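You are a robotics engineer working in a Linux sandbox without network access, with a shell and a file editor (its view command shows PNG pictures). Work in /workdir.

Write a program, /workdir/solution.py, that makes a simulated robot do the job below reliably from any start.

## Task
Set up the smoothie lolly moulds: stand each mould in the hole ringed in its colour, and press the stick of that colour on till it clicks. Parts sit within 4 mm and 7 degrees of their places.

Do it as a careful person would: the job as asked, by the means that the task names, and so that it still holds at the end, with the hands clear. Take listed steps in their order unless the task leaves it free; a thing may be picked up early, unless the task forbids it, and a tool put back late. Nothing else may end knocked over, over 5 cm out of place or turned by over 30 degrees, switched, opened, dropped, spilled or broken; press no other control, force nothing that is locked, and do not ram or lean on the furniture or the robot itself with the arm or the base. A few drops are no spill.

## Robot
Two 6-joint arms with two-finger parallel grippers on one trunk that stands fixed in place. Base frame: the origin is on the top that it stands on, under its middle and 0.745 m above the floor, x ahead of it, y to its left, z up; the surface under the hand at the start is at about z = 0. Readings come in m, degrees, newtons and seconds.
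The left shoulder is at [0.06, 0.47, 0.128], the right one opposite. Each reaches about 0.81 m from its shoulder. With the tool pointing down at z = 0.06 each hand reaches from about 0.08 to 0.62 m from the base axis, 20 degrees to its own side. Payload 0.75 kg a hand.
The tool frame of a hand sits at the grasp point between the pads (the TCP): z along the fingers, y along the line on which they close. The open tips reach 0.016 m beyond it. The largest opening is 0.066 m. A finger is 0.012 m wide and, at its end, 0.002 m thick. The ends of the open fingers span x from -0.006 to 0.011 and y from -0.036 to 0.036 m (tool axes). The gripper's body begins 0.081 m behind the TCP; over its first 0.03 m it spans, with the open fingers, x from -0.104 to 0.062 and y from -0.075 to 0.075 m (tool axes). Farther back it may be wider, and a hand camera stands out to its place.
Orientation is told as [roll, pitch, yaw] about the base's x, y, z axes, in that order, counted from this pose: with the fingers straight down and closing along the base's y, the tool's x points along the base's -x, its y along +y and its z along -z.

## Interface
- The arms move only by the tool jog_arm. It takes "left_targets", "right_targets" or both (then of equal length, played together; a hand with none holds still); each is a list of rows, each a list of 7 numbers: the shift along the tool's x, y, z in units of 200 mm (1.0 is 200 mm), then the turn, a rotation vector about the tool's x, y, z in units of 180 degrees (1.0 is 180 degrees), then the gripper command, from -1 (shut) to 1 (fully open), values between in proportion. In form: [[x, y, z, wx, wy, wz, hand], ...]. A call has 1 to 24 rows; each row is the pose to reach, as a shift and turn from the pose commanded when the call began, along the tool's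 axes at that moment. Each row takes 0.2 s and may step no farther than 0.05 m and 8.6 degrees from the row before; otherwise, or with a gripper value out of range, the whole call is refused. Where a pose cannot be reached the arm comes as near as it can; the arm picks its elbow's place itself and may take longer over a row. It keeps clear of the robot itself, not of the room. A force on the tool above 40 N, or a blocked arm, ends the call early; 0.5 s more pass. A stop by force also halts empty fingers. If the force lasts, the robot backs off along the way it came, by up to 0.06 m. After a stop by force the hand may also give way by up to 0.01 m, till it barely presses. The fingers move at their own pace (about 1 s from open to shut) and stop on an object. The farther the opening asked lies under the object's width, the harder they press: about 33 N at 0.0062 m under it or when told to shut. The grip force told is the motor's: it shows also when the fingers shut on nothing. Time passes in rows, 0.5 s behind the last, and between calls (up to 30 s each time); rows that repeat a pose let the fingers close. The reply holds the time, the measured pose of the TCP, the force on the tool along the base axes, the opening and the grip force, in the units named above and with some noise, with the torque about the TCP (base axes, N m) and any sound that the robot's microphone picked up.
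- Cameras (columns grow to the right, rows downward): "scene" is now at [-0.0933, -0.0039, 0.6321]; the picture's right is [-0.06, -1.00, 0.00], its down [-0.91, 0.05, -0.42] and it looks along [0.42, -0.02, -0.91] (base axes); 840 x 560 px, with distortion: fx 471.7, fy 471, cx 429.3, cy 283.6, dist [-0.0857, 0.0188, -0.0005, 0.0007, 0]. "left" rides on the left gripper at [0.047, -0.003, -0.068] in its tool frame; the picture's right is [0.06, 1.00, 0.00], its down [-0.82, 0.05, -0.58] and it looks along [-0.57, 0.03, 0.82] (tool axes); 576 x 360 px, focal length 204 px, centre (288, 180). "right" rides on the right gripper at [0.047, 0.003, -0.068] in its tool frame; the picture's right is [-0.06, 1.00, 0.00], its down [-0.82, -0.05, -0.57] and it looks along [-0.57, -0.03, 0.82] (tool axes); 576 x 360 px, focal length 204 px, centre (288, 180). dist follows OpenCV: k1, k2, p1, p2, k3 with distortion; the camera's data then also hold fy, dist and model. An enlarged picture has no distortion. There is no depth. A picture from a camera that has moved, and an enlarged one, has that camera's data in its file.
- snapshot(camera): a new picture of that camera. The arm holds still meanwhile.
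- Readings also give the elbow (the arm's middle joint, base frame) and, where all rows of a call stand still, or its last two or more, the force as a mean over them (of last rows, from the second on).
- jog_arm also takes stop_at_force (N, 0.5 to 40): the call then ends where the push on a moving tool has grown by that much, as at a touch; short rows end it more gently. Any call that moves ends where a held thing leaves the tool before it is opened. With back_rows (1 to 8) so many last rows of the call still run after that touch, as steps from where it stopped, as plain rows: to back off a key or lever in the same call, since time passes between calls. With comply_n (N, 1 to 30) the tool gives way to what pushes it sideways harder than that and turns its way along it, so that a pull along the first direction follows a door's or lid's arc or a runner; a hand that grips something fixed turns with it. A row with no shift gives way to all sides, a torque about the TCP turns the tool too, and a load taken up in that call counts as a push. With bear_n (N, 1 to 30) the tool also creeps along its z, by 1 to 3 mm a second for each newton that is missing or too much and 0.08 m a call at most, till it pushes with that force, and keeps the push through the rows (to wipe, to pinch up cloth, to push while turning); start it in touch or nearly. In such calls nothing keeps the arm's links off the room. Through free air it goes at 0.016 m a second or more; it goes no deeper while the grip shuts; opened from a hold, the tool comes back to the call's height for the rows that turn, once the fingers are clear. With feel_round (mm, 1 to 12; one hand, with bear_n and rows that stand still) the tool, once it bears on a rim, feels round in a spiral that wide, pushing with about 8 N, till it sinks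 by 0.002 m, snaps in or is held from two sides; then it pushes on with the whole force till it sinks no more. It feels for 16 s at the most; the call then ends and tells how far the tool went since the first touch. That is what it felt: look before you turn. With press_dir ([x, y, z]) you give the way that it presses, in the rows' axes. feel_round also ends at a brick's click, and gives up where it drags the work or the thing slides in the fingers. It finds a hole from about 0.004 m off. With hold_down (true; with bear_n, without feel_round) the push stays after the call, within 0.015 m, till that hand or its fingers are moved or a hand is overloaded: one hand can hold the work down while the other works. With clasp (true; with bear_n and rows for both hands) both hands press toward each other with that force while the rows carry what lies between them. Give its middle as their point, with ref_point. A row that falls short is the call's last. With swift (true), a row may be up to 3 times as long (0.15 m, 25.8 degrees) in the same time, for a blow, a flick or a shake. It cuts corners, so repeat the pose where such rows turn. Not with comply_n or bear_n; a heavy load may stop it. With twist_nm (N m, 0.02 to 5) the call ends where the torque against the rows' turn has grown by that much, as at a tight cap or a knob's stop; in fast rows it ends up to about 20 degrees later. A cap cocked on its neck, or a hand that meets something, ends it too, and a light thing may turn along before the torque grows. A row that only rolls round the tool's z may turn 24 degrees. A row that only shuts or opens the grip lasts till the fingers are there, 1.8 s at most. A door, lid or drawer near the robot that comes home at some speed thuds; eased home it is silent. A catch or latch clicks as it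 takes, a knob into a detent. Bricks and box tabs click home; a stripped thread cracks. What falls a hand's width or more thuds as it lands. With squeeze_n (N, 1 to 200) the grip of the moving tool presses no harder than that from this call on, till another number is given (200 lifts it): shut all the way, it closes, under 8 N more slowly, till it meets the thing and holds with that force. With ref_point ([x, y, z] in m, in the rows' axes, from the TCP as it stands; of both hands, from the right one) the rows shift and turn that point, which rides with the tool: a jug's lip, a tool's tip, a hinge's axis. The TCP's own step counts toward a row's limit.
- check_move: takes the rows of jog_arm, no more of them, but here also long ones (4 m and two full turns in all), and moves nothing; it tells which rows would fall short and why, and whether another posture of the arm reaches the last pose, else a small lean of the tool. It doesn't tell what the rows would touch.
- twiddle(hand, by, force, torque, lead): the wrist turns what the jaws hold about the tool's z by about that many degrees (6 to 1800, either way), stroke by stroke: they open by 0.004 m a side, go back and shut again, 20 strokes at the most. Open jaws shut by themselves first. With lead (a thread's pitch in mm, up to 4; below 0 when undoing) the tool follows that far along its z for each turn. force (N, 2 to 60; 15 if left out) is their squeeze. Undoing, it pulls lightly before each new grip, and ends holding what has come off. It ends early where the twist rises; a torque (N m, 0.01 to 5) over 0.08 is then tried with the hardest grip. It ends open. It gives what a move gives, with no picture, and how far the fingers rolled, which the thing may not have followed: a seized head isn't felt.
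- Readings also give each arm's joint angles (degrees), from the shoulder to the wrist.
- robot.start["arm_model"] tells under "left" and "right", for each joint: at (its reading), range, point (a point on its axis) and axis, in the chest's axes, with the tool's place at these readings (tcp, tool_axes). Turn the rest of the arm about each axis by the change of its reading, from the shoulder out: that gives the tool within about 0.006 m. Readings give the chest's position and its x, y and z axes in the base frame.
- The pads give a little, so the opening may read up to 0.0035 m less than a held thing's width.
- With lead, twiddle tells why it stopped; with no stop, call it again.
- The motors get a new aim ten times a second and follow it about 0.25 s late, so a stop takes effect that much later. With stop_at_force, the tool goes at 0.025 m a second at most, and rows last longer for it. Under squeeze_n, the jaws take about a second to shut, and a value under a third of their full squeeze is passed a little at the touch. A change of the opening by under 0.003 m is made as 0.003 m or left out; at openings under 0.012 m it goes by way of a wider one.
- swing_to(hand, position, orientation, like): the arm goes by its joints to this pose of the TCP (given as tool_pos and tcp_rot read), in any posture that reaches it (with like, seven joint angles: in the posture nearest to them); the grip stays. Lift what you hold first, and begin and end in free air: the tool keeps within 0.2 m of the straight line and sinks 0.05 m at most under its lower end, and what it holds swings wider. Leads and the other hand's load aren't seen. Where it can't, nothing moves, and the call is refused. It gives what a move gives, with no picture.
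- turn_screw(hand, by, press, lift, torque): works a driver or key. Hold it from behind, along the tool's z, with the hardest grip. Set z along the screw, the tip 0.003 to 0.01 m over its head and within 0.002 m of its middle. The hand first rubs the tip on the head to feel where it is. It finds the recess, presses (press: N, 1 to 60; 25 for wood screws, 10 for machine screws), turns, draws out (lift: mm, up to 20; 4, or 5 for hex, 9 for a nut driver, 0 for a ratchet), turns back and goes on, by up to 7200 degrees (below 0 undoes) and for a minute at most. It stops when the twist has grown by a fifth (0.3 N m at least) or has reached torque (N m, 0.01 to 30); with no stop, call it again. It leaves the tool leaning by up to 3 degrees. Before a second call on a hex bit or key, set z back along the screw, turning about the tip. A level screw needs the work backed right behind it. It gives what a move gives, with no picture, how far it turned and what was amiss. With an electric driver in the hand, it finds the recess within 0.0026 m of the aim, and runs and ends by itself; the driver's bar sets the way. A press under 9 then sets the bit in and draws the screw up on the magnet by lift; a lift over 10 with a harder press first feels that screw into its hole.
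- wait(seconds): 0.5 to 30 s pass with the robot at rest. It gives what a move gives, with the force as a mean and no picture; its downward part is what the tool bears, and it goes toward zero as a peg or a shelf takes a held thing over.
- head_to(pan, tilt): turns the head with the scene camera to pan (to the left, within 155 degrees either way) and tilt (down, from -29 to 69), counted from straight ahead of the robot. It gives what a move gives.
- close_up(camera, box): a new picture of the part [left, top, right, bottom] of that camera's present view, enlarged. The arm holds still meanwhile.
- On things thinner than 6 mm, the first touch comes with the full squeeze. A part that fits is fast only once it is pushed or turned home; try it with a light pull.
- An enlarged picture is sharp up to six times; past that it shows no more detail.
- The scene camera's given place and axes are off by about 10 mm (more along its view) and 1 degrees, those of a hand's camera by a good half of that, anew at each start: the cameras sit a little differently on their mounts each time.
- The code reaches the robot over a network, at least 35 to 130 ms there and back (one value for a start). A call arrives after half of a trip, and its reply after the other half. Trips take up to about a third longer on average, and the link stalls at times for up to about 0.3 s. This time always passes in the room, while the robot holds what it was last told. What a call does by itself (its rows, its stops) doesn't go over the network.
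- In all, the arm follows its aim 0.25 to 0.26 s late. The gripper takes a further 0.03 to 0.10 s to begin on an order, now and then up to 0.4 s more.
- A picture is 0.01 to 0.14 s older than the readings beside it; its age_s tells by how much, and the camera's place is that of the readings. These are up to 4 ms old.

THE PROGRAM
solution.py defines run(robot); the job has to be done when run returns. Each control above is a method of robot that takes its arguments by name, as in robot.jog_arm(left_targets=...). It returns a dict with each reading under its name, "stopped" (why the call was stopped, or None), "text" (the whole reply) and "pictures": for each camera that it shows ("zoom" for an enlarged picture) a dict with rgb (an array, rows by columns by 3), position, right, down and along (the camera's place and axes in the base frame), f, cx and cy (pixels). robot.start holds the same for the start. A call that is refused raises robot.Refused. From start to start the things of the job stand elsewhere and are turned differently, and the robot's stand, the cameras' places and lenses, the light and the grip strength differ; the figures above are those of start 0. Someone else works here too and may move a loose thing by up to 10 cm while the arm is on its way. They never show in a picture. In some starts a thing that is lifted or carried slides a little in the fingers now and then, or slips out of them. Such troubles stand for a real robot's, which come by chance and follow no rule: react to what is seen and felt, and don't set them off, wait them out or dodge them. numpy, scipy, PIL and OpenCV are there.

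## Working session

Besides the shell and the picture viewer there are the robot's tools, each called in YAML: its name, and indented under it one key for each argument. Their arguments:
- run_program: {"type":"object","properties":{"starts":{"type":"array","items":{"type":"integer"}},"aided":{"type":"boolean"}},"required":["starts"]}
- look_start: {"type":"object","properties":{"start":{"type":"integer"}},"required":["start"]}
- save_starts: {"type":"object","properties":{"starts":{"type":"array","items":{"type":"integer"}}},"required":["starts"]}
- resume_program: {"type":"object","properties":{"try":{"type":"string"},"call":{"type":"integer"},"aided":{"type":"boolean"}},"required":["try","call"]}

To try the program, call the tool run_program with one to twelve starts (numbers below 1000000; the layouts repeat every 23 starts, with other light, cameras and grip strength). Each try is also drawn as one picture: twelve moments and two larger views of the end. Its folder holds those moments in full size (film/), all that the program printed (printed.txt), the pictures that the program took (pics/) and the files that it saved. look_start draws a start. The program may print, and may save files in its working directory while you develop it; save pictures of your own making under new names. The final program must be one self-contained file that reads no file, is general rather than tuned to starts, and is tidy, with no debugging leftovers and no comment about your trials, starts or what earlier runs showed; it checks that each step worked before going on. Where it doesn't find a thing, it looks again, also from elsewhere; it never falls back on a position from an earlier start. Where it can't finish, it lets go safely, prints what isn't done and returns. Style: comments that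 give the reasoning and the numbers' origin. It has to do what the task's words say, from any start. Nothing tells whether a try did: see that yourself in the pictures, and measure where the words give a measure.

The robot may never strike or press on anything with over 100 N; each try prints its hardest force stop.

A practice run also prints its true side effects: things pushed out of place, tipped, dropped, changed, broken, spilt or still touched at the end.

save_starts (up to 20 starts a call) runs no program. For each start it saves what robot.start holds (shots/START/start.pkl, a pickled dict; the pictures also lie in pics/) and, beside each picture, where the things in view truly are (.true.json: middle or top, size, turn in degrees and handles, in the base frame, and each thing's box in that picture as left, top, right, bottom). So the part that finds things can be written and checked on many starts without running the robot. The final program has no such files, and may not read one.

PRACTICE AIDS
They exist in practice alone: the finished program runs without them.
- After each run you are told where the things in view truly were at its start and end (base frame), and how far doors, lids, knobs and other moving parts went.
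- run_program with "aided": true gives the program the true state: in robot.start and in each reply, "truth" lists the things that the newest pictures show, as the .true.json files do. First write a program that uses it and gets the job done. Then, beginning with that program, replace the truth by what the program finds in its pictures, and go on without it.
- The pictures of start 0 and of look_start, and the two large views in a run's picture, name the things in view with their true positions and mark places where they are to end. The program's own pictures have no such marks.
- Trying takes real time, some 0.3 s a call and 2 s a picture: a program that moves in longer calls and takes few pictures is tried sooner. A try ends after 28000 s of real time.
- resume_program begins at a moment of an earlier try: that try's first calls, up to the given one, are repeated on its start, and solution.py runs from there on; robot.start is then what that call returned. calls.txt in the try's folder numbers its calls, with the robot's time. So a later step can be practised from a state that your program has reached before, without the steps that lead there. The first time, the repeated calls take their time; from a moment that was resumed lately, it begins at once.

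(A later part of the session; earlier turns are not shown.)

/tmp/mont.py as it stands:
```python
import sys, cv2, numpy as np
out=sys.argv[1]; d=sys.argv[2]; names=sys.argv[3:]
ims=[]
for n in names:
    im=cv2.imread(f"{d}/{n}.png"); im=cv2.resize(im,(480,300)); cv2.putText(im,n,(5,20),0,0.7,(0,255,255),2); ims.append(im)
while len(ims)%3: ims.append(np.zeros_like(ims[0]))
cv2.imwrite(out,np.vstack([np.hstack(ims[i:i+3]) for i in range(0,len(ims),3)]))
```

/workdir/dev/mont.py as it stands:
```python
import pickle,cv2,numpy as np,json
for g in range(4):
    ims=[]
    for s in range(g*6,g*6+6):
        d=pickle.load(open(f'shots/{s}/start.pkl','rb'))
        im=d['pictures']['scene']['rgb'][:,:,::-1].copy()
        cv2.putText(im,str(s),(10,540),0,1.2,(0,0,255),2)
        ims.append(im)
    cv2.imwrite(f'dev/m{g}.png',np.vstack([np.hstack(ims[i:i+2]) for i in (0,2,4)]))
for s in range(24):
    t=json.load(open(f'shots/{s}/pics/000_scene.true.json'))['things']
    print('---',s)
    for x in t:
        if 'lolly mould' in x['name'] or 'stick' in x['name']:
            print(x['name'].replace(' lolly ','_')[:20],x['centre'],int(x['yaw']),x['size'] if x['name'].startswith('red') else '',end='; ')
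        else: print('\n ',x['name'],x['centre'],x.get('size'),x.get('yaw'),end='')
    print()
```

```bash
cd /workdir; cat src/d_vision.py
```

```text
# --------------------------------------------------------------------------
# Seeing: a thing's known outline is laid over a picture and moved until it
# lies on the colour edges. That gives its pose without any depth picture.
# --------------------------------------------------------------------------

# Each plastic lies on one ray in the plane of log colour ratios, whatever the
# shading. Per colour: the ray's angle, how sharply it is told from its
# neighbours, and the chroma at which it counts not at all and in full. Orange
# shares its ray with wood and differs by chroma alone.
PLASTICS = {
    "purple": (305, 0.8, 0.05, 0.30),
    "blue": (236, 1.2, 0.12, 0.45),
    "green": (142, 0.8, 0.05, 0.35),
    "yellow": (82, 3.0, 0.10, 0.70),
    "orange": (59, 2.5, 0.10, 1.00),
    "red": (30, 2.0, 0.15, 0.65),
}
COLOURS = list(PLASTICS)  # the order in which the leaflet lists them
TINTS = dict(PLASTICS, dark=(0, 0, 0.15, 0.4), paper=(0, 0, 0.1, 0.35))


def tintness(rgb, tint):
    """How far each pixel lies along a plastic's ray, or how "dark" or like "paper" it is."""
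    log = np.log(rgb + 8)
    if tint == "dark":
        return 0.4 * (5.2 - log.max(axis=-1))
    a = (log[..., 0] - log[..., 1]) * 0.7071
    b = (log[..., 0] + log[..., 1] - 2 * log[..., 2]) * 0.4082
    if tint == "paper":
        return 0.6 - np.hypot(a, b) - np.maximum(4.6 - log[..., 1], 0)
    angle, sharp = TINTS[tint][:2]
    cos, sin = math.cos(math.radians(angle)), math.sin(math.radians(angle))
    along, across = a * cos + b * sin, np.abs(b * cos - a * sin)
    return along - sharp * np.maximum(across - 0.07 * np.abs(along) - 0.02, 0)


def likeness(value, tint):
    """A tintness as a share from 0 (not that tint) to 1 (surely)."""
    none, full = TINTS[tint][2:]
    return np.clip((value - none) / (full - none), 0, 1)


class View:
    """A picture with its lens and the pose of its camera."""

    def __init__(self, picture):
        self.rgb = cv2.GaussianBlur(picture["rgb"].astype(np.float32), (0, 0), 0.8)
        self.height, self.width = self.rgb.shape[:2]
        self.focal = np.array([picture["f"], picture.get("fy", picture["f"])])
        # cx, cy count from the picture's corner, array indices from a pixel's middle.
        self.centre = np.array([picture["cx"], picture["cy"]]) - 0.5
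        self.dist = picture.get("dist")
        axes = np.array([picture["right"], picture["down"], picture["along"]]).T
        self.pose = self.told = squared(frame(axes, picture["position"]))
        self.blinds = []  # convex polygons of the picture that the fingers cover
        self.gap = None  # the tool's pose, and half the room between the fingers
        self.maps = {}

    def project(self, points):
        """The pixels of points in the base frame, with OpenCV's model of distortion."""
        local = (points - self.pose[:3, 3]) @ self.pose[:3, :3]
        flat = local[..., :2] / np.maximum(local[..., 2:], 0.004)
        if self.dist is not None:
            k1, k2, p1, p2, k3 = self.dist
            x, y = np.moveaxis(np.clip(flat, -2, 2), -1, 0)
            r = x * x + y * y
            gain = 1 + r * (k1 + r * (k2 + r * k3))
            flat = np.stack([x * gain + 2 * p1 * x * y + p2 * (r + 2 * x * x),
                             y * gain + 2 * p2 * x * y + p1 * (r + 2 * y * y)], -1)
        return flat * self.focal + self.centre

    def point_at(self, pixel, height):
        """Where the ray through a pixel meets the level plane at that height."""
        flat = (np.asarray(pixel, float) - self.centre) / self.focal
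        if self.dist is not None:
            flat = cv2.undistortPoints(flat.reshape(1, 1, 2), np.eye(3), np.array(self.dist))[0, 0]
        ray = self.pose[:3, :3] @ np.r_[flat, 1.0]
        return self.pose[:3, 3] + ray * (height - self.pose[2, 3]) / min(ray[2], -0.05)

    def scale(self, pose):
        """Pixels to the metre at the distance of that pose."""
        return self.focal[0] / max((pose[:3, 3] - self.pose[:3, 3]) @ self.pose[:3, 2], 0.05)

    def shows(self, points):
        """Which points are in the picture and not behind the fingers. Nothing between them is."""
        pixels = self.project(points)
        seen = ((pixels > 3) & (pixels < [self.width - 4, self.height - 4])).all(axis=-1)
        for blind in self.blinds:
            tool, half = self.gap
            seen &= ~within(blind, pixels, 4.0) | (np.abs((points - tool[:3, 3]) @ tool[:3, 1]) < half - 0.002)
        return seen

    def map(self, tint):
        """Each pixel's likeness to a tint. "glare" is where all around is pure white, so that nothing can be told."""
        if tint == "glare" and tint not in self.maps:
            self.maps[tint] = cv2.erode((self.rgb.min(axis=2) > 240).astype(np.float32), np.ones((11, 11)))
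        elif tint not in self.maps:
            self.maps[tint] = cv2.GaussianBlur(likeness(tintness(self.rgb, tint), tint), (0, 0), 1.0)
        return self.maps[tint]

    def sample(self, tint, pixels):
        index = np.rint(pixels).astype(int)
        return self.map(tint)[np.clip(index[..., 1], 0, self.height - 1),
                              np.clip(index[..., 0], 0, self.width - 1)]


def hull_of(pixels):
    return cv2.convexHull(pixels.astype(np.float32), returnPoints=False).ravel()


def sides_of(polygon):
    """Lengths and outward normals of a convex polygon's sides."""
    sides = np.roll(polygon, -1, axis=0) - polygon
    lengths = np.maximum(np.linalg.norm(sides, axis=1), 1e-9)
    return lengths, np.c_[sides[:, 1], -sides[:, 0]] / lengths[:, None]


def within(polygon, pixels, margin=0.0):
    normals = sides_of(polygon)[1]
    return (pixels @ normals.T - (polygon * normals).sum(axis=1)).max(axis=-1) < margin


class Edge:
    """Points on one edge of a thing, with normals in the picture that point out of its tint.

    A shade edge has the tint on both sides and is darker where the normals point.
    A glossy one may mirror what is beside it and lose its tint, so any step there counts a little.
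    """

    def __init__(self, points, normals, tint, shade=False, glossy=False):
        self.points, self.normals, self.tint, self.shade, self.glossy = points, normals, tint, shade, glossy

    def only(self, keep):
        return Edge(self.points[keep], self.normals[keep], self.tint, self.shade, self.glossy)


def rim_of(view, points, spacing):
    """Evenly spaced points round the outline of a convex piece, their normals, the outline."""
    pixels = view.project(points)
    order = hull_of(pixels)
    points, polygon = points[order], pixels[order]
    lengths, normals = sides_of(polygon)
    ends = np.cumsum(lengths)
    count = int(np.clip(ends[-1] / spacing, 8, 200))
    along = (np.arange(count) + 0.5) * ends[-1] / count
    side = np.searchsorted(ends, along)
    rest = ((ends[side] - along) / lengths[side])[:, None]
    return points[side] * rest + np.roll(points, -1, axis=0)[side] * (1 - rest), normals[side], polygon


def silhouette(view, pose, pieces, tint, spacing=3.0, glossy=False):
    """The outer edge of a thing that is made of convex pieces."""
    rims = [rim_of(view, apply(pose, piece), spacing) for piece in pieces]
    all_points, all_normals = [], []
    for i, (points, normals, _) in enumerate(rims):
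        beside = view.project(points) + 2 * normals
        keep = np.ones(len(points), bool)
        for j, other in enumerate(rims):
            if j != i:
                keep &= ~within(other[2], beside)
        all_points.append(points[keep])
        all_normals.append(normals[keep])
    return Edge(np.vstack(all_points), np.vstack(all_normals), tint, glossy=glossy)


def find_edge(view, edge, pixels, reach):
    """Along each normal: how far off the picture's edge lies, how clear it is (0 to 1), and whether it is sure."""
    steps = np.arange(-reach - 4, reach + 4.01, 0.5)
    grid = pixels[:, None] + edge.normals[:, None] * steps[:, None]
    along = (edge.normals[:, ::-1] * [1.2, -1.2])[:, None]
    rgb = sum(cv2.remap(view.rgb, (grid + side * along).astype(np.float32), None, cv2.INTER_LINEAR,
                        borderMode=cv2.BORDER_REPLICATE) for side in (-1, 0, 1)) / 3
    slope = np.zeros(rgb.shape[:2])
    slope[:, 1:-1] = np.linalg.norm(rgb[:, 2:] - rgb[:, :-2], axis=2)
    value = cv2.blur(np.clip(tintness(rgb, edge.tint), -0.2, TINTS[edge.tint][3] + 0.1), (3, 1))
    inner, outer = np.roll(value, 5, axis=1), np.roll(value, -5, axis=1)
    if edge.shade:
        light = np.log(rgb.sum(axis=2) + 20)
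        drop = np.clip((np.roll(light, 4, axis=1) - np.roll(light, -4, axis=1)) / 0.25, 0, 1)
        drop *= np.clip(outer / 0.1, 0, 1)
    else:
        # Glossy sides mirror the grey board and keep little of their colour, so a small drop counts.
        drop = np.clip((inner - outer) / 0.15, 0, 1) * (1 - 0.5 * likeness(outer, edge.tint))
        drop *= np.clip(inner / 0.1, 0, 1) * (0.65 + 0.35 * likeness(inner, edge.tint))
    peak = (slope >= np.roll(slope, 1, axis=1)) & (slope > np.roll(slope, -1, axis=1)) & (np.abs(steps) <= reach)
    # An outline is a sharp step; colour that fades over a curved side is not. Grain makes steps of about 1.5 levels.
    step = peak * np.maximum(slope - 0.35 * (np.roll(slope, 6, axis=1) + np.roll(slope, -6, axis=1)), 0)
    step /= step + 1.5
    clear = step * np.maximum(drop, 0.7 * edge.glossy)
    best = np.clip(np.argmax(clear * np.exp(-0.5 * (steps / reach) ** 2), axis=1), 1, len(steps) - 2)
    row = np.arange(len(best))
    a, b, c = slope[row, best - 1], slope[row, best], slope[row, best + 1]
    offset = steps[best] + 0.25 * np.clip((a - c) / np.minimum(a - 2 * b + c, -1e-3), -1, 1)
    return offset, clear[row, best], ((step * drop)[row, best] > 0.2) | (clear[row, best] > 0.5)


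def visible_edges(view, thing, pose, others=()):
    """The thing's edges at that pose, without what is off the picture or behind others."""
    edges = [edge.only(view.shows(edge.points)) for edge in thing.edges(view, pose)]
    edges = [edge for edge in edges if len(edge.points)]
    if others and edges:
        points = np.vstack([edge.points for edge in edges])
        towards = view.pose[:3, 3] - points
        length = np.linalg.norm(towards, axis=1, keepdims=True)
        # Things are at most 0.13 m tall, so only the last 0.16 m of a ray can be blocked.
        rays = points[:, None] + (towards * np.minimum(1, 0.16 / length))[:, None] * np.linspace(0.03, 1, 36)[:, None]
        free = room(rays.reshape(-1, 3), others, 0.002).reshape(len(points), -1).min(axis=1) > 0.0015
        parts = np.split(free, np.cumsum([len(edge.points) for edge in edges])[:-1])
        edges = [edge.only(part) for edge, part in zip(edges, parts) if part.any()]
    return edges


def slide_onto(view, thing, pose, others, reach):
    """Shifts the thing across the picture, by up to the reach, to where its outline has the best contrast."""
    scale = view.scale(pose)
    reach *= scale
    grid = np.linspace(-reach, reach, 2 * int(min(reach / 1.5, 16)) + 1)
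    shifts = np.stack(np.meshgrid(grid, grid), -1).reshape(-1, 1, 2)
    total, count = np.zeros(len(shifts)), 0
    for edge in visible_edges(view, thing, pose, others):
        if not edge.shade:
            pixels, out = view.project(edge.points[::2]) + shifts, edge.normals[::2] * max(2.5, reach / 12)
            total += (view.sample(edge.tint, pixels - out) - view.sample(edge.tint, pixels + out)).sum(axis=1)
            count += len(out)
    best = np.argmax(total * (1 - 0.1 * (shifts[:, 0] ** 2).sum(axis=1) / reach ** 2))
    return shifted(pose, view.pose[:3, :2] @ shifts[best, 0] / scale), total[best] / max(count, 20)


class Fit:
    """A fitted pose, how many points of its outline were sought, and how many lay on an edge."""

    def __init__(self, pose, sought, count, information):
        self.pose, self.sought, self.count, self.information = pose, sought, count, information
        self.quality = count / max(sought, 1)

    def good(self, quality=0.5, count=30):
        return self.quality >= quality and self.count >= count


def fit(views, thing, prior, spread, others=(), start=None, reach=0.006):
    """Robust least squares of the outline on the pictures' edges.

    spread says how far the thing may be from the prior pose: tilt and yaw in
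    degrees, level shift and height in metres. Edges are sought within the reach
    at first and ever nearer from then on. An edge point counts as good to
    1.5 pixels only, as neighbours share their errors.
    """
    tilt, yaw, level, height = spread
    stiffness = 1 / np.r_[np.radians([tilt, tilt, yaw]), level, level, height] ** 2
    pose = prior if start is None else start
    reaches = [np.clip(reach * views[-1].scale(pose), 4, 24)]
    while reaches[-1] > 2:
        reaches.append(max(reaches[-1] * 0.65, 2))
    for reach in reaches + [2]:
        rows, offsets, weights, sure = [np.zeros((0, 6))], [np.zeros(0)], [np.zeros(0)], [np.zeros(0, bool)]
        for view in views:
            for edge in visible_edges(view, thing, pose, others):
                pixels = view.project(edge.points)
                offset, weight, certain = find_edge(view, edge, pixels, reach)
                moved = view.project(edge.points + 1e-5 * np.eye(3)[:, None])
                gradient = (((moved - pixels) * edge.normals).sum(axis=2) / 1e-5).T
                rows.append(np.c_[np.cross(edge.points - pose[:3, 3], gradient), gradient])
                offsets.append(offset)
                weights.append(weight)
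                sure.append(certain)
        rows, offsets, weights = np.vstack(rows), np.concatenate(offsets), np.concatenate(weights)
        drift = np.r_[turn_vector(pose[:3, :3] @ prior[:3, :3].T), pose[:3, 3] - prior[:3, 3]]
        step = np.zeros(6)
        for scale in (0.6, 0.4, 0.25, 0.25):
            weight = weights / (1 + ((offsets - rows @ step) / max(scale * reach, 1)) ** 2) ** 2 / 1.5 ** 2
            information = rows.T @ (rows * weight[:, None])
            step = np.linalg.solve(information + np.diag(stiffness), rows.T @ (weight * offsets) - stiffness * drift)
        pose = squared(frame(turn(step[:3]) @ pose[:3, :3], pose[:3, 3] + step[3:]))
    count = int((np.concatenate(sure) & (np.abs(offsets - rows @ step) < 1.2)).sum())
    return Fit(pose, len(weights), count, information)
```

```bash
cd /workdir; cat src/a_base.py src/b_things.py
```

```text
"""Sets up the smoothie lolly moulds: each mould into the hole ringed in its colour, then its stick on till it clicks.

There is no depth picture, and neither the cameras' places nor the arms' readings are as exact as the task's 4 mm. So:

1. The head's camera finds the stand. Its six rings, level and on a known grid, fix the frame that all poses are in.
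2. Moulds and sticks, standing or lying, are found by fitting their known outlines to enlarged pictures.
3. Each hand looks at the rings from several postures, which shows how far its arm's readings are off.
4. Each part is taken by the arm and the grasp that have the most room. Before it goes in, part and goal are measured
   in one picture from the hand. A stick is pressed, ever harder, till the microphone hears it snap.
5. A step whose check fails frees the hands and starts a new round with a fresh look. The last round checks the work.

Lengths are in metres, angles in degrees and forces in newtons, unless said otherwise.
"""

import collections
import itertools
import math
import re

import cv2
import numpy as np
from scipy.optimize import least_squares, linear_sum_assignment
from scipy.spatial.transform import Rotation


# --------------------------------------------------------------------------
# Poses are 4 x 4 matrices; a_b takes coordinates in frame b to frame a.
# --------------------------------------------------------------------------

UP = np.array([0.0, 0.0, 1.0])


def frame(rot=None, pos=(0.0, 0.0, 0.0)):
    pose = np.eye(4)
    if rot is not None:
        pose[:3, :3] = rot
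    pose[:3, 3] = pos
    return pose


def inverse(pose):
    return frame(pose[:3, :3].T, -pose[:3, :3].T @ pose[:3, 3])


def squared(pose):
    """The pose with its axes made square again; rounding errors grow when poses are chained over and over."""
    u, _, v = np.linalg.svd(pose[:3, :3])
    return frame(u @ v, pose[:3, 3])


def apply(pose, points):
    return np.asarray(points) @ pose[:3, :3].T + pose[:3, 3]


def turn(vector):
    """The rotation matrix of a rotation vector (radians)."""
    return cv2.Rodrigues(np.asarray(vector, float).reshape(3, 1))[0]


def turn_vector(rot):
    return Rotation.from_matrix(rot).as_rotvec()


def unit(vector):
    return np.asarray(vector, float) / max(np.linalg.norm(vector), 1e-12)


def angle_between(a, b):
    return math.degrees(math.acos(np.clip(unit(a) @ unit(b), -1.0, 1.0)))


def swing(a, b):
    """The smallest rotation that takes direction a to direction b."""
    axis = np.cross(a, b)
    if np.linalg.norm(axis) < 1e-9:
        axis = np.cross(a, [0.6, 0.8, 0.0])
    return turn(unit(axis) * math.radians(angle_between(a, b)))


def yawed(degrees):
    return turn(UP * math.radians(degrees))


def shifted(pose, shift):
    return frame(pose[:3, :3], pose[:3, 3] + shift)


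def circle(radius, z, count=48):
    a = np.arange(count) * 2 * math.pi / count
    return np.c_[radius * np.cos(a), radius * np.sin(a), np.full(count, z)]


# --------------------------------------------------------------------------
# The things of the job. Sizes are in metres, measured in enlarged pictures.
# --------------------------------------------------------------------------

BOARD_TOP = 0.012
BOARD_HALF = (0.13, 0.31)
LEAFLET_HALF_WIDTH, LEAFLET_LENGTH, LEAFLET_LEAN = 0.21, 0.303, 29.2
STAND_TOP, STAND_FLOOR = 0.062, 0.018
STAND_HALF = (0.070, 0.106)
HOLES = 0.068 * np.array([(row, column, 0) for row in (-0.5, 0.5) for column in (-1, 0, 1)])
RING_RADIUS, RING_WIDTH = 0.0255, 0.007

MOULD_LENGTH = 0.086
COLLAR_RADIUS, COLLAR_HEIGHT = 0.0212, 0.007
NECK_RADIUS, FOOT_RADIUS, MOUTH_RADIUS = 0.0192, 0.0143, 0.017
FLOOR_RADIUS, FLOOR_DEPTH = 0.01215, 0.083

TRAY_RADIUS, TRAY_HEIGHT = 0.0245, 0.0031
HANDLE_HALF, HANDLE_TOP = (0.0057, 0.0085), 0.0445
PLUG_RADIUS, PLUG_DEPTH = 0.0157, 0.0065
BLADE_HALF, BLADE_DEPTH = (0.001, 0.0053), 0.0605
RACK_TOP, RACK_MARGIN = 0.077, 0.032


def box_distance(points, centre, half):
    beyond = np.abs(points - centre) - half
    return np.linalg.norm(np.maximum(beyond, 0), axis=1) + np.minimum(beyond.max(axis=1), 0)


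def cone_distance(points, low, high, low_radius, high_radius):
    z = points[:, 2]
    radial = np.hypot(points[:, 0], points[:, 1]) - np.interp(z, (low, high), (low_radius, high_radius))
    axial = np.maximum(low - z, z - high)
    return np.hypot(np.maximum(radial, 0), np.maximum(axial, 0)) + np.minimum(np.maximum(radial, axial), 0)


def room(points, things, enough=0.03):
    """Each point's distance to the nearest of the things, up to what is enough."""
    enough = np.broadcast_to(enough, len(points))[:, None]
    distance = enough[:, 0].copy()
    for thing in things:
        local = (points - thing.pose[:3, 3]) @ thing.pose[:3, :3]
        near = ((local > thing.bounds[0] - enough) & (local < thing.bounds[1] + enough)).all(axis=1)
        if near.any():
            distance[near] = np.minimum(distance[near], thing.distance(local[near]))
    return distance


def rounded_bar(half, low, high, radius):
    """Corner points of a bar along z whose long edges and top are rounded."""
    points = []
    for z, shrink in ((low, 0), (high - radius, 0), (high - 0.3 * radius, 0.3 * radius), (high, radius)):
        arc = circle(radius - shrink, z, 16)
        side = np.sign(circle(1, 0, 16) + circle(1, 0, 16)[np.r_[1:16, 0]])
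        points.append(arc + side * [half[0] - radius, half[1] - radius, 0])
    return np.vstack(points)


class Block:
    """A plain box that the hands keep clear of."""

    def __init__(self, pose, low, high):
        self.pose, self.bounds = pose, np.array([low, high])

    def distance(self, local):
        return box_distance(local, self.bounds.mean(axis=0), (self.bounds[1] - self.bounds[0]) / 2)


class Sheet(Block):
    """A block with a pale rectangular face: the drying board or the leaflet."""

    def __init__(self, pose, low, high, face):
        super().__init__(pose, low, high)
        self.face = np.array(face, float)

    def edges(self, view, pose):
        return [silhouette(view, pose, [self.face], "paper", 6.0)]


def board_at(pose):
    """Origin on the table under its middle."""
    x, y = BOARD_HALF
    return Sheet(pose, (-x, -y, -0.02), (x, y, BOARD_TOP),
                 [(i * x, j * y, z) for i in (-1, 1) for j in (-1, 1) for z in (0.004, BOARD_TOP)])


def leaflet_at(pose):
    """Origin in the middle of its lower edge, z up its face, x to its back, where its prop is."""
    y = LEAFLET_HALF_WIDTH
    return Sheet(pose, (-0.002, -y, -0.1), (0.2, y, LEAFLET_LENGTH),
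                 [(0, j * y, z) for j in (-1, 1) for z in (0.003, LEAFLET_LENGTH)])


class Post:
    """An upright round part of the robot that the hands keep clear of."""

    def __init__(self, pose, radius, height):
        self.pose, self.bounds = pose, np.array([[-radius, -radius, 0], [radius, radius, height]])

    def distance(self, local):
        return cone_distance(local, 0, self.bounds[1, 2], self.bounds[1, 0], self.bounds[1, 0])


class Stand(Block):
    """Origin in the middle of the top plate, y along the rows of holes."""

    def __init__(self, pose):
        super().__init__(pose, (-STAND_HALF[0], -STAND_HALF[1], BOARD_TOP - STAND_TOP), STAND_HALF + (0,))
        self.votes, self.holes = np.zeros((6, 6)), {}

    def read_colours(self, view, pose):
        """Gives each colour a hole. Glare can hide a ring or turn orange to yellow, so every picture has a vote."""
        bands = apply(pose, HOLES[:, None] + circle(RING_RADIUS - RING_WIDTH / 2, 0))
        pixels, shown = view.project(bands), view.shows(bands)
        self.votes += [(view.sample(colour, pixels) * shown).mean(axis=1) for colour in COLOURS]
        self.holes = dict(zip(COLOURS, HOLES[linear_sum_assignment(-self.votes)[1]]))

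    def edges(self, view, pose):
        rings = [silhouette(view, pose, [circle(RING_RADIUS, 0) + hole], colour, 4.0)
                 for colour, hole in self.holes.items()]
        return [ring.only(view.sample("glare", view.project(ring.points)) < 0.5) for ring in rings]


class Part:
    """A mould or a stick. Its pose is None while it is not known."""

    kind = None

    def __init__(self, colour, pose):
        self.colour, self.pose = colour, pose
        self.failures = collections.Counter()  # per grasp
        self.doubted = False  # whether a hand's last look for it failed

    def __str__(self):
        return f"{self.colour} {self.kind}"


class Mould(Part):
    """Origin in the middle of the mouth, z out of the mouth."""

    kind = "mould"

    def __init__(self, colour, pose=None):
        super().__init__(colour, pose)
        self.bounds = np.array([[-COLLAR_RADIUS, -COLLAR_RADIUS, -MOULD_LENGTH], [COLLAR_RADIUS, COLLAR_RADIUS, 0]])
        self.pieces = [np.vstack([circle(COLLAR_RADIUS, 0), circle(COLLAR_RADIUS, -COLLAR_HEIGHT)]),
                       np.vstack([circle(NECK_RADIUS, -COLLAR_HEIGHT), circle(FOOT_RADIUS, -MOULD_LENGTH)])]

    # Ways to rest on a level surface: the axis's angle from upright and the origin's height.
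    # On its side it lies on its collar and its foot, so the taper lifts the mouth by 5 degrees.
    rests = ((0.0, MOULD_LENGTH), (85.0, COLLAR_RADIUS + 0.0004))
    middle = np.array([0, 0, -0.04])
    # Places along the axis, the width there and a cost: on the taper, far from its weight, it may swing.
    grips = ((-0.006, 0.042, 0), (-0.035, 0.035, 1), (-0.055, 0.032, 4))

    def distance(self, local):
        return cone_distance(local, -MOULD_LENGTH, 0, FOOT_RADIUS, COLLAR_RADIUS + 0.0005)

    def edges(self, view, pose):
        """Its outline and, if the camera can see into it, the edges of its mouth and its floor."""
        edges = [silhouette(view, pose, self.pieces, self.colour, glossy=True)]
        if angle_between(view.pose[:3, 3] - pose[:3, 3], pose[:3, 2]) < 72:
            points, normals, mouth = rim_of(view, apply(pose, circle(MOUTH_RADIUS, 0)), 3.0)
            edges.append(Edge(points, -normals, self.colour, shade=True))
            # Seen along its axis, only the dark floor within tells how it leans.
            points, normals, _ = rim_of(view, apply(pose, circle(FLOOR_RADIUS, -FLOOR_DEPTH)), 2.0)
            edges.append(Edge(points, -normals, self.colour, shade=True).only(within(mouth, view.project(points), -4)))
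        return edges


class Stick(Part):
    """Origin under the middle of the drip tray, z along the handle, x across its broad faces."""

    kind = "stick"

    def __init__(self, colour, pose=None):
        super().__init__(colour, pose)
        self.bounds = np.array([[-TRAY_RADIUS, -TRAY_RADIUS, -BLADE_DEPTH], [TRAY_RADIUS, TRAY_RADIUS, HANDLE_TOP]])
        self.pieces = [np.vstack([circle(TRAY_RADIUS, 0), circle(TRAY_RADIUS, TRAY_HEIGHT)]),
                       rounded_bar(HANDLE_HALF, TRAY_HEIGHT, HANDLE_TOP, 0.0035),
                       np.vstack([circle(PLUG_RADIUS, 0, 24), circle(PLUG_RADIUS, -PLUG_DEPTH, 24)]),
                       rounded_bar(BLADE_HALF, PLUG_DEPTH, BLADE_DEPTH, 0.001) * [1, 1, -1]]

    # It hangs in a socket on its plug, or lies on the tray's rim and on its handle.
    rests = ((0.0, PLUG_DEPTH), (109.0, TRAY_RADIUS))
    middle = np.array([0, 0, 0.008])
    # Best so low on the handle that the fingertips end 3 mm over the tray.
    grips = ((0.023, 0.017, 0), (0.034, 0.017, 2))

    def distance(self, local):
        return np.minimum.reduce([
            cone_distance(local, 0, TRAY_HEIGHT, TRAY_RADIUS, TRAY_RADIUS),
            box_distance(local, (0, 0, HANDLE_TOP / 2), HANDLE_HALF + (HANDLE_TOP / 2,)),
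            box_distance(local, (0, 0, -BLADE_DEPTH / 2), BLADE_HALF + (BLADE_DEPTH / 2,))])

    def edges(self, view, pose):
        sunk = pose[2, 2] > 0.9 and pose[2, 3] < 0.115  # plug and blade are in the rack or in a mould
        return [silhouette(view, pose, self.pieces[:2] if sunk else self.pieces, self.colour)]


class Lolly(Mould):
    """A mould with its stick clicked on: it stands like the one and is taken like the other."""

    kind, grips = "lolly", Stick.grips
    rests = ((0.0, MOULD_LENGTH), (83.0, TRAY_RADIUS))
    middle = np.array([0, 0, -0.025])

    def __init__(self, mould, stick):
        super().__init__(mould.colour, stick.pose)
        self.members = mould, stick
        self.bounds = np.array([[-TRAY_RADIUS, -TRAY_RADIUS, -MOULD_LENGTH], stick.bounds[1]])
        self.pieces = mould.pieces + stick.pieces[:2]

    def distance(self, local):
        return np.minimum(*(member.distance(local) for member in self.members))

    def edges(self, view, pose):
        return [silhouette(view, pose, self.pieces, self.colour, glossy=True)]


class Pinched:
    """A held part as it looks: the grip presses a mould's thin wall oval, by 3.5 % each way."""

    def __init__(self, part, hold):
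        closing = unit(hold[1, :3] * [1, 1, 0])
        across = np.cross(closing, UP)
        give = 0.035 * (part.kind == "mould")
        self.part, self.shape = part, frame(np.eye(3) + give * (np.outer(across, across) - np.outer(closing, closing)))

    def edges(self, view, pose):
        return self.part.edges(view, pose @ self.shape)


class Outline:
    """Edges as they were seen from one side, to be sought nearby as one piece."""

    def __init__(self, pose, edges):
        self.pose, self.seen = pose, edges

    def edges(self, view, pose):
        motion = pose @ inverse(self.pose)
        return [Edge(apply(motion, edge.points), edge.normals, edge.tint, edge.shade) for edge in self.seen]


class Fingers:
    """The open fingertips as the hand's camera sees them, in the tool's frame."""

    def __init__(self, opening):
        # Per finger: the flank's ridge, the end of the tip, and the far edge of the gripping face.
        near, far = np.array([0.0077, opening / 2, 0.0163]), np.array([-0.0021, opening / 2, 0.0163])
        ridge, face = np.array([0.205, 0.424, -1]), np.array([-0.356, 0.097, -1])
        corner = near + [0, 0.002, 0]
        lines = [np.linspace(corner + 0.002 * ridge, corner + 0.028 * ridge, 24),
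                 np.linspace(0.85 * near + 0.15 * far, 0.15 * near + 0.85 * far, 8),
                 np.linspace(far + 0.002 * face, far + 0.04 * face, 24)]
        body = np.array([near, far, corner, corner + 0.065 * ridge, far + 0.07 * face,
                         corner + 0.065 * ridge + [-0.03, 0.05, 0]])
        self.lines = lines + [line * [1, -1, 1] for line in lines]
        self.bodies = [body, body * [1, -1, 1]]

    def edges(self, view, pose):
        normals = []
        for line, side in zip(self.lines, (1, -1, -1, -1, 1, 1)):
            ends = view.project(apply(pose, line[[0, -1]]))
            normals.append(np.tile(unit(ends[1] - ends[0])[::-1] * [side, -side], (len(line), 1)))
        return [Edge(apply(pose, np.vstack(self.lines)), np.vstack(normals), "dark")]
```

```bash
cd /workdir; cat dev/load.py; ls dev; ls shots | tr '\n' ' '; python3 /tmp/mont.py /tmp/m.png runs/032_start5003/pics 006_scene 007_zoom 016_zoom 017_zoom 019_zoom 020_zoom 021_zoom 023_zoom 015_zoom; cat runs/032_start5003/pics/021_zoom.json
```

```text
import glob,pickle,json,sys,time
def _load(g,upto='z'):
    for f in sorted(glob.glob('/workdir/src/*.py')):
        if f.split('/')[-1][0]<=upto: exec(compile(open(f).read(),f,'exec'),g)
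_load(globals())
np.set_printoptions(suppress=True,linewidth=170,precision=2)
def rpose(r,h): return frame(Rotation.from_euler('xyz',r[h+'_tcp_rot'],degrees=True).as_matrix()@np.diag([-1.,1,-1]),r[h+'_tool_pos'])
def draw(view,items,scale=1,others=()):
    im=cv2.resize(np.clip(view.rgb,0,255).astype(np.uint8)[:,:,::-1],None,fx=scale,fy=scale,interpolation=cv2.INTER_CUBIC).copy()
    for thing,pose in items:
        for e in visible_edges(view,thing,pose,[o for o in others if o is not thing]):
            px=view.project(e.points); off,_,w=find_edge(view,e,px,2)
            for p,o,ww in zip(px,off,w):
                c=(255,255,255) if ww>0.2 and abs(o)<1.2 else (0,0,0) if e.tint!='dark' else (0,0,255)
                cv2.circle(im,tuple(np.rint(((p+.5)*scale-.5)*8).astype(int).tolist()),6,c,-1,cv2.LINE_AA,3)
    for b in view.blinds: cv2.polylines(im,[np.clip((b+.5)*scale,-1e5,1e5).astype(np.int32)],True,(255,255,0),1)
    return im
exec(compile(open('/workdir/dev/hooks.py').read(),'hooks','exec'),globals())
def rundir(run):
    a=str(run).split('_'); return glob.glob(f'/workdir/runs/{int(a[0]):03d}_start'+(a[1] if a[1:] else '*'))[0]
def read_log(run):
    f=open(rundir(run)+'/log.pkl','rb'); L=[]
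    while True:
        try: L.append(pickle.load(f))
        except EOFError: return L
def unpack(r):
    r=dict(r); r['pictures']={n:dict(p,rgb=cv2.imdecode(p['rgb'],1)) for n,p in r.get('pictures',{}).items()}; return r
class Done(BaseException): pass
class Replay:
    class Refused(Exception): pass
    def __init__(s,run,upto=1e9): s.L=read_log(run); s.i=0; s.start=unpack(s.L[0][2]); s.upto=upto
    def __getattr__(s,name):
        def call(**k):
            pic=('snapshot','close_up')
            if s.i+1>=len(s.L) or s.i+1>s.upto: raise Done()
            if s.L[s.i+1][0]!=name:
                if name in pic:
                    while s.i+1<len(s.L) and s.L[s.i+1][0] not in pic:
                        s.i+=1
                        if 'left_tool_pos' in s.L[s.i][2]: STATE['job'].link.reading=unpack(s.L[s.i][2])
                    if s.i+1>=len(s.L) or s.L[s.i+1][0]!=name: print('DIVERGED',s.i,name); raise Done()
                else:
                    STATE['n']=s.i
                    return dict(text='ok') if name=='check_move' else dict(STATE['job'].link.reading,pictures={},stopped=None)
            s.i+=1; STATE['n']=s.i; n,kk,r=s.L[s.i]
            if 'refused' in r: raise s.Refused(r['refused'])
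            return unpack(r)
        return call
def replay(run,upto=1e9,quiet=True):
    STATE.update(n=0,pic=0,quiet=quiet)
    try: _run(_Spy(Replay(run,upto)))
    except Done: pass
    return STATE['job']
def state(run,n):
    """The job as saved at call n, with a robot that permits everything."""
    class R:
        class Refused(Exception): pass
        def check_move(s,**k): return dict(text='ok')
    class U(pickle.Unpickler):
        def persistent_load(s,i): return R() if i=='robot' else None if i=='big' else globals()[i[4:]]
        def find_class(s,m,n): return globals()[n] if n in globals() and not m.startswith(('numpy','collections')) else super().find_class(m,n)
    j=STATE['job']=U(open(rundir(run)+f'/state{n}.pkl','rb')).load(); return j
__pycache__
all_plan.sh
all_scene.sh
b1.py
b2.py
b3.py
bench.py
build.py
c1.py
c10.py
c11.py
c12.py
c13.py
c2.py
c3.py
c4.py
c5.py
c6.py
c7.py
c8.py
c9.py
cases.py
d1.py
d2.py
d3.py
d4.py
d5.py
d6.py
d7.py
d8.py
d9.py
drops.sh
ed.py
ev.sh
ex.py
fit0.py
geo.py
hooks.py
l87.py
l88.py
load.py
m0.png
m1.png
m2.png
m3.png
m87.py
m88.py
mont.py
plot.py
s101.py
shape.py
shape2.py
shape3.py
shape4.py
show.py
src_v1
src_v2
src_v3
src_v4
src_v5
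src_v6
src_v7
stats.py
stiff.py
t.png
t2.png
t_dims.py
t_gamma.py
t_hold.py
t_lay.py
t_light.py
t_light2.py
t_low.py
t_low2.py
t_open.py
t_pics.py
t_plan.py
t_rad.py
t_relay.py
t_scene.py
t_sweep.py
t_swing.py
t_track.py
t_tumble.py
t_tumble2.py
t_tumble3.py
tile.py
x_drop.py
x_force.py
x_off.py
x_push.py
x_res.py
0 1 10 1000 1001 1002 1003 1004 1005 1006 1007 1008 1009 101 1010 1011 1012 1013 1014 1015 1016 1017 1018 1019 1020 1021 1022 1023 1024 1025 1026 1027 1028 1029 1030 1031 1032 1033 1034 1035 1036 1037 1038 1039 1040 1041 1042 1043 1044 1045 1046 1047 1048 1049 1050 1051 1052 1053 1054 1055 1056 1057 1058 1059 1060 1061 1062 1063 1064 1065 1066 1067 1068 1069 1070 1071 1072 1073 1074 1075 1076 1077 1078 1079 1080 1081 1082 1083 1084 1085 1086 1087 1088 1089 1090 1091 1092 1093 1094 1095 1096 1097 1098 1099 11 1100 1101 1102 1103 1104 1105 1106 1107 1108 1109 1110 1111 1112 1113 1114 1115 1116 1117 1118 12 13 14 15 16 17 18 19 2 20 21 22 23 24 25 26 27 28 29 3 30 31 32 33 34 35 36 37 38 39 4 5 6 7 8 9 {"position": [-0.0828, -0.0096, 0.6421], "right": [-0.1235, -0.9923, 0.0], "down": [-0.835, 0.1039, -0.5404], "along": [0.5363, -0.0667, -0.8414], "f": 1914.3, "cx": 1177.8, "cy": -163.2, "age_s": 0.026}
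```

View /tmp/m.png

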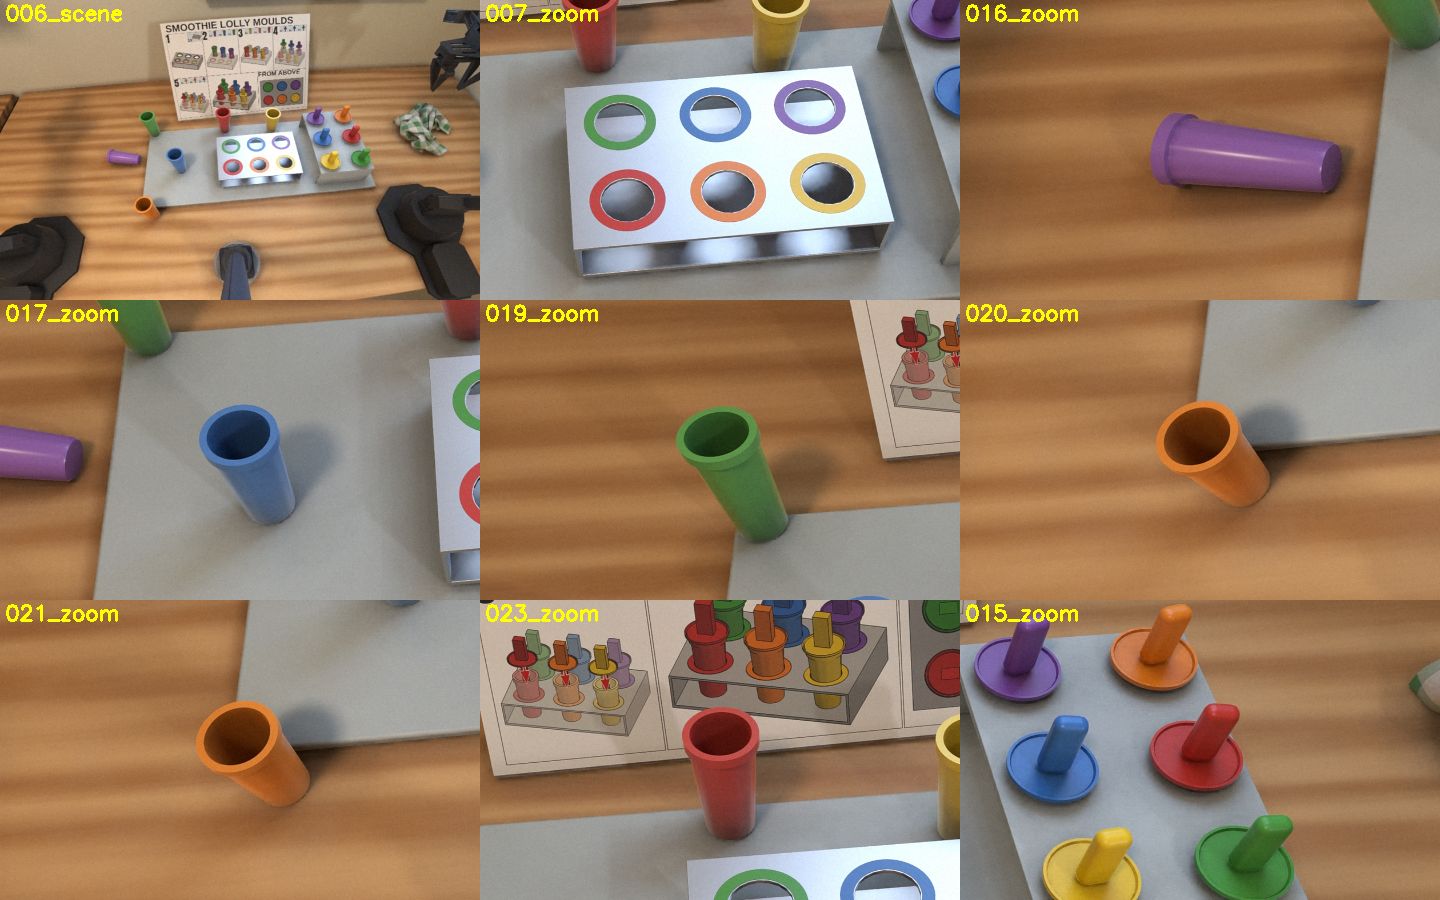

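```bash
cd /workdir; cat dev/t_scene.py | head -70; cat dev/all_scene.sh; sed -n 1,60p src/e_arm.py; cat runs/032_start5003/pics/006_scene.json
```

```text
from load import *
STATE['quiet']=True
class FakeLink:
    def __init__(s,d): s.d=d; s.n=0
    def picture(s,cam,box=None):
        s.n+=1; p=s.d['pictures']['scene']
        if box is None: return View(p)
        v=View(p); k=1.6; f=p["f"]*k
        c=cv2.undistortPoints(((np.array([[[box[0],box[1]]]],float)-v.centre)/v.focal),np.eye(3),np.array(v.dist))[0,0]
        u,w=np.meshgrid(np.arange(int((box[2]-box[0])*k))/f+c[0],np.arange(int((box[3]-box[1])*k))/f+c[1]); v.pose=np.eye(4)
        px=v.project(np.stack([u,w,u*0+1],-1)).astype(np.float32)
        return View(dict(p,rgb=cv2.remap(p['rgb'],px,None,cv2.INTER_CUBIC),f=f,fy=f,cx=-c[0]*f+.5,cy=-c[1]*f+.5,dist=None))
class A:
    def __init__(s,y): s.shoulder=np.array([.06,y,.128])
def one(s,show=False):
    d=pickle.load(open(f'shots/{s}/start.pkl','rb')); T={t['name']:t for t in json.load(open(f'shots/{s}/pics/000_scene.true.json'))['things']}
    t0=time.time(); sc=Scene(FakeLink(d),[A(.47),A(-.47)])
    try: sc.level_on_stand(Camera(sc.head_picture)); sc.survey()
    except Setback as e: print(s,e); return
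    st=sc.stand; E=frame(None,T['lolly stand']['centre'][:2]+[.062])@inverse(st.pose); msg=f'{s}'; errs=[]
    for p in [*sc.sticks.values(),*sc.moulds.values()]:
        if p.pose is None: msg+=f' MISS {p}'; continue
        t=T[f'{p.colour} lolly {p.kind}']; c=apply(E@p.pose,[0,0,-.043 if p.kind=='mould' else -.008])
        e=(c-t['centre'])*1000; errs.append(np.linalg.norm(e))
        if np.linalg.norm(e)>7 or abs(tilt_of(p.pose)-t['tilt'])>10: msg+=f' BAD {p} {np.round(e)} tilt {tilt_of(p.pose):.0f}/{t["tilt"]}'
        elif t['tilt']>10: msg+=f' [lying {heading_of(E@p.pose,2):.0f}/{t["yaw"]:.0f}]'
    print(msg,f'err {np.median(errs):.1f} pics {sc.link.n} t {time.time()-t0:.1f}',flush=True)
    if show: cv2.imwrite('/tmp/show.png',draw(sc.whole,[(p,p.pose) for p in sc.parts()+[sc.board,sc.leaflet]],2,sc.solids([sc.board])))
if __name__=='__main__':
    for s in map(int,sys.argv[1:]): one(s,len(sys.argv)==2)
cd /workdir; python3 dev/t_scene.py $(seq 1 2 39) > /tmp/a.txt 2>&1 & python3 dev/t_scene.py $(seq 0 2 38) > /tmp/b.txt 2>&1; wait; sort -n /tmp/a.txt /tmp/b.txt | sed -E 's/stand q.... board \[[^]]*\]( leaf \[[^]]*\] \S+ \S+)?//'


# --------------------------------------------------------------------------
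# Moving an arm whose joints stick and whose readings are off.
# --------------------------------------------------------------------------

POINTING_DOWN = np.diag([-1.0, 1.0, -1.0])
FULL_OPENING = 0.066
SHUT = 0.0


class Setback(Exception):
    """A step did not go as planned; the job goes on from a fresh look."""


def aimed(heading, lean=0.0):
    """A tool that points down, camera behind, leaning its fingers forward along the heading."""
    return yawed(heading) @ turn([0, -math.radians(lean), 0]) @ POINTING_DOWN


def small_motion(values):
    """A pose from three degrees and three millimetres."""
    return frame(turn(np.radians(values[:3])), np.asarray(values[3:]) / 1000)


class Link:
    """The robot, and its newest readings."""

    def __init__(self, robot):
        self.robot, self.reading = robot, robot.start
        self.heard = set()

    def call(self, name, **arguments):
        try:
            reply = getattr(self.robot, name)(**arguments)
        except self.robot.Refused as refusal:
            raise Setback(f"{name} was refused: {refusal}")
        if "left_tool_pos" in reply:
            self.reading = reply
        self.heard.update(re.findall("[a-z]+", str(reply.get("heard", ""))))
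        return reply

    def picture(self, camera, box=None):
        if box is None:
            return View(self.call("snapshot", camera=camera)["pictures"][camera])
        return View(self.call("close_up", camera=camera, box=[int(v) for v in box])["pictures"]["zoom"])


class Arm:
    """One arm. Poses given to it and told by it are true ones, once it is calibrated."""

    def __init__(self, link, side):
        start = link.robot.start
        self.link, self.side = link, side
        self.chain = Chain(start["arm_model"][side], frame(np.array(start["chest axes"]).T, start["chest position"]))
        self.shoulder = self.chain.points[1]
        self.limits = self.chain.limits + [1.5, -1.5]
        self.limits[0] = -63.5, 75.3  # beyond -65 and 76 degrees the robot's guard keeps the arm off its own foot
        self.limits[[2, 4], 0] = 17, 8  # a straight elbow or wrist cannot steer
        self.lens = View(start["pictures"][side])
{"position": [-0.0828, -0.0096, 0.6421], "right": [-0.1235, -0.9923, 0.0], "down": [-0.835, 0.1039, -0.5404], "along": [0.5363, -0.0667, -0.8414], "f": 456.6, "cx": 429.3, "cy": 283.6, "fy": 456.0, "dist": [-0.0857, 0.0188, -0.0005, 0.0007, 0], "model": "radial", "age_s": 0.043}
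```

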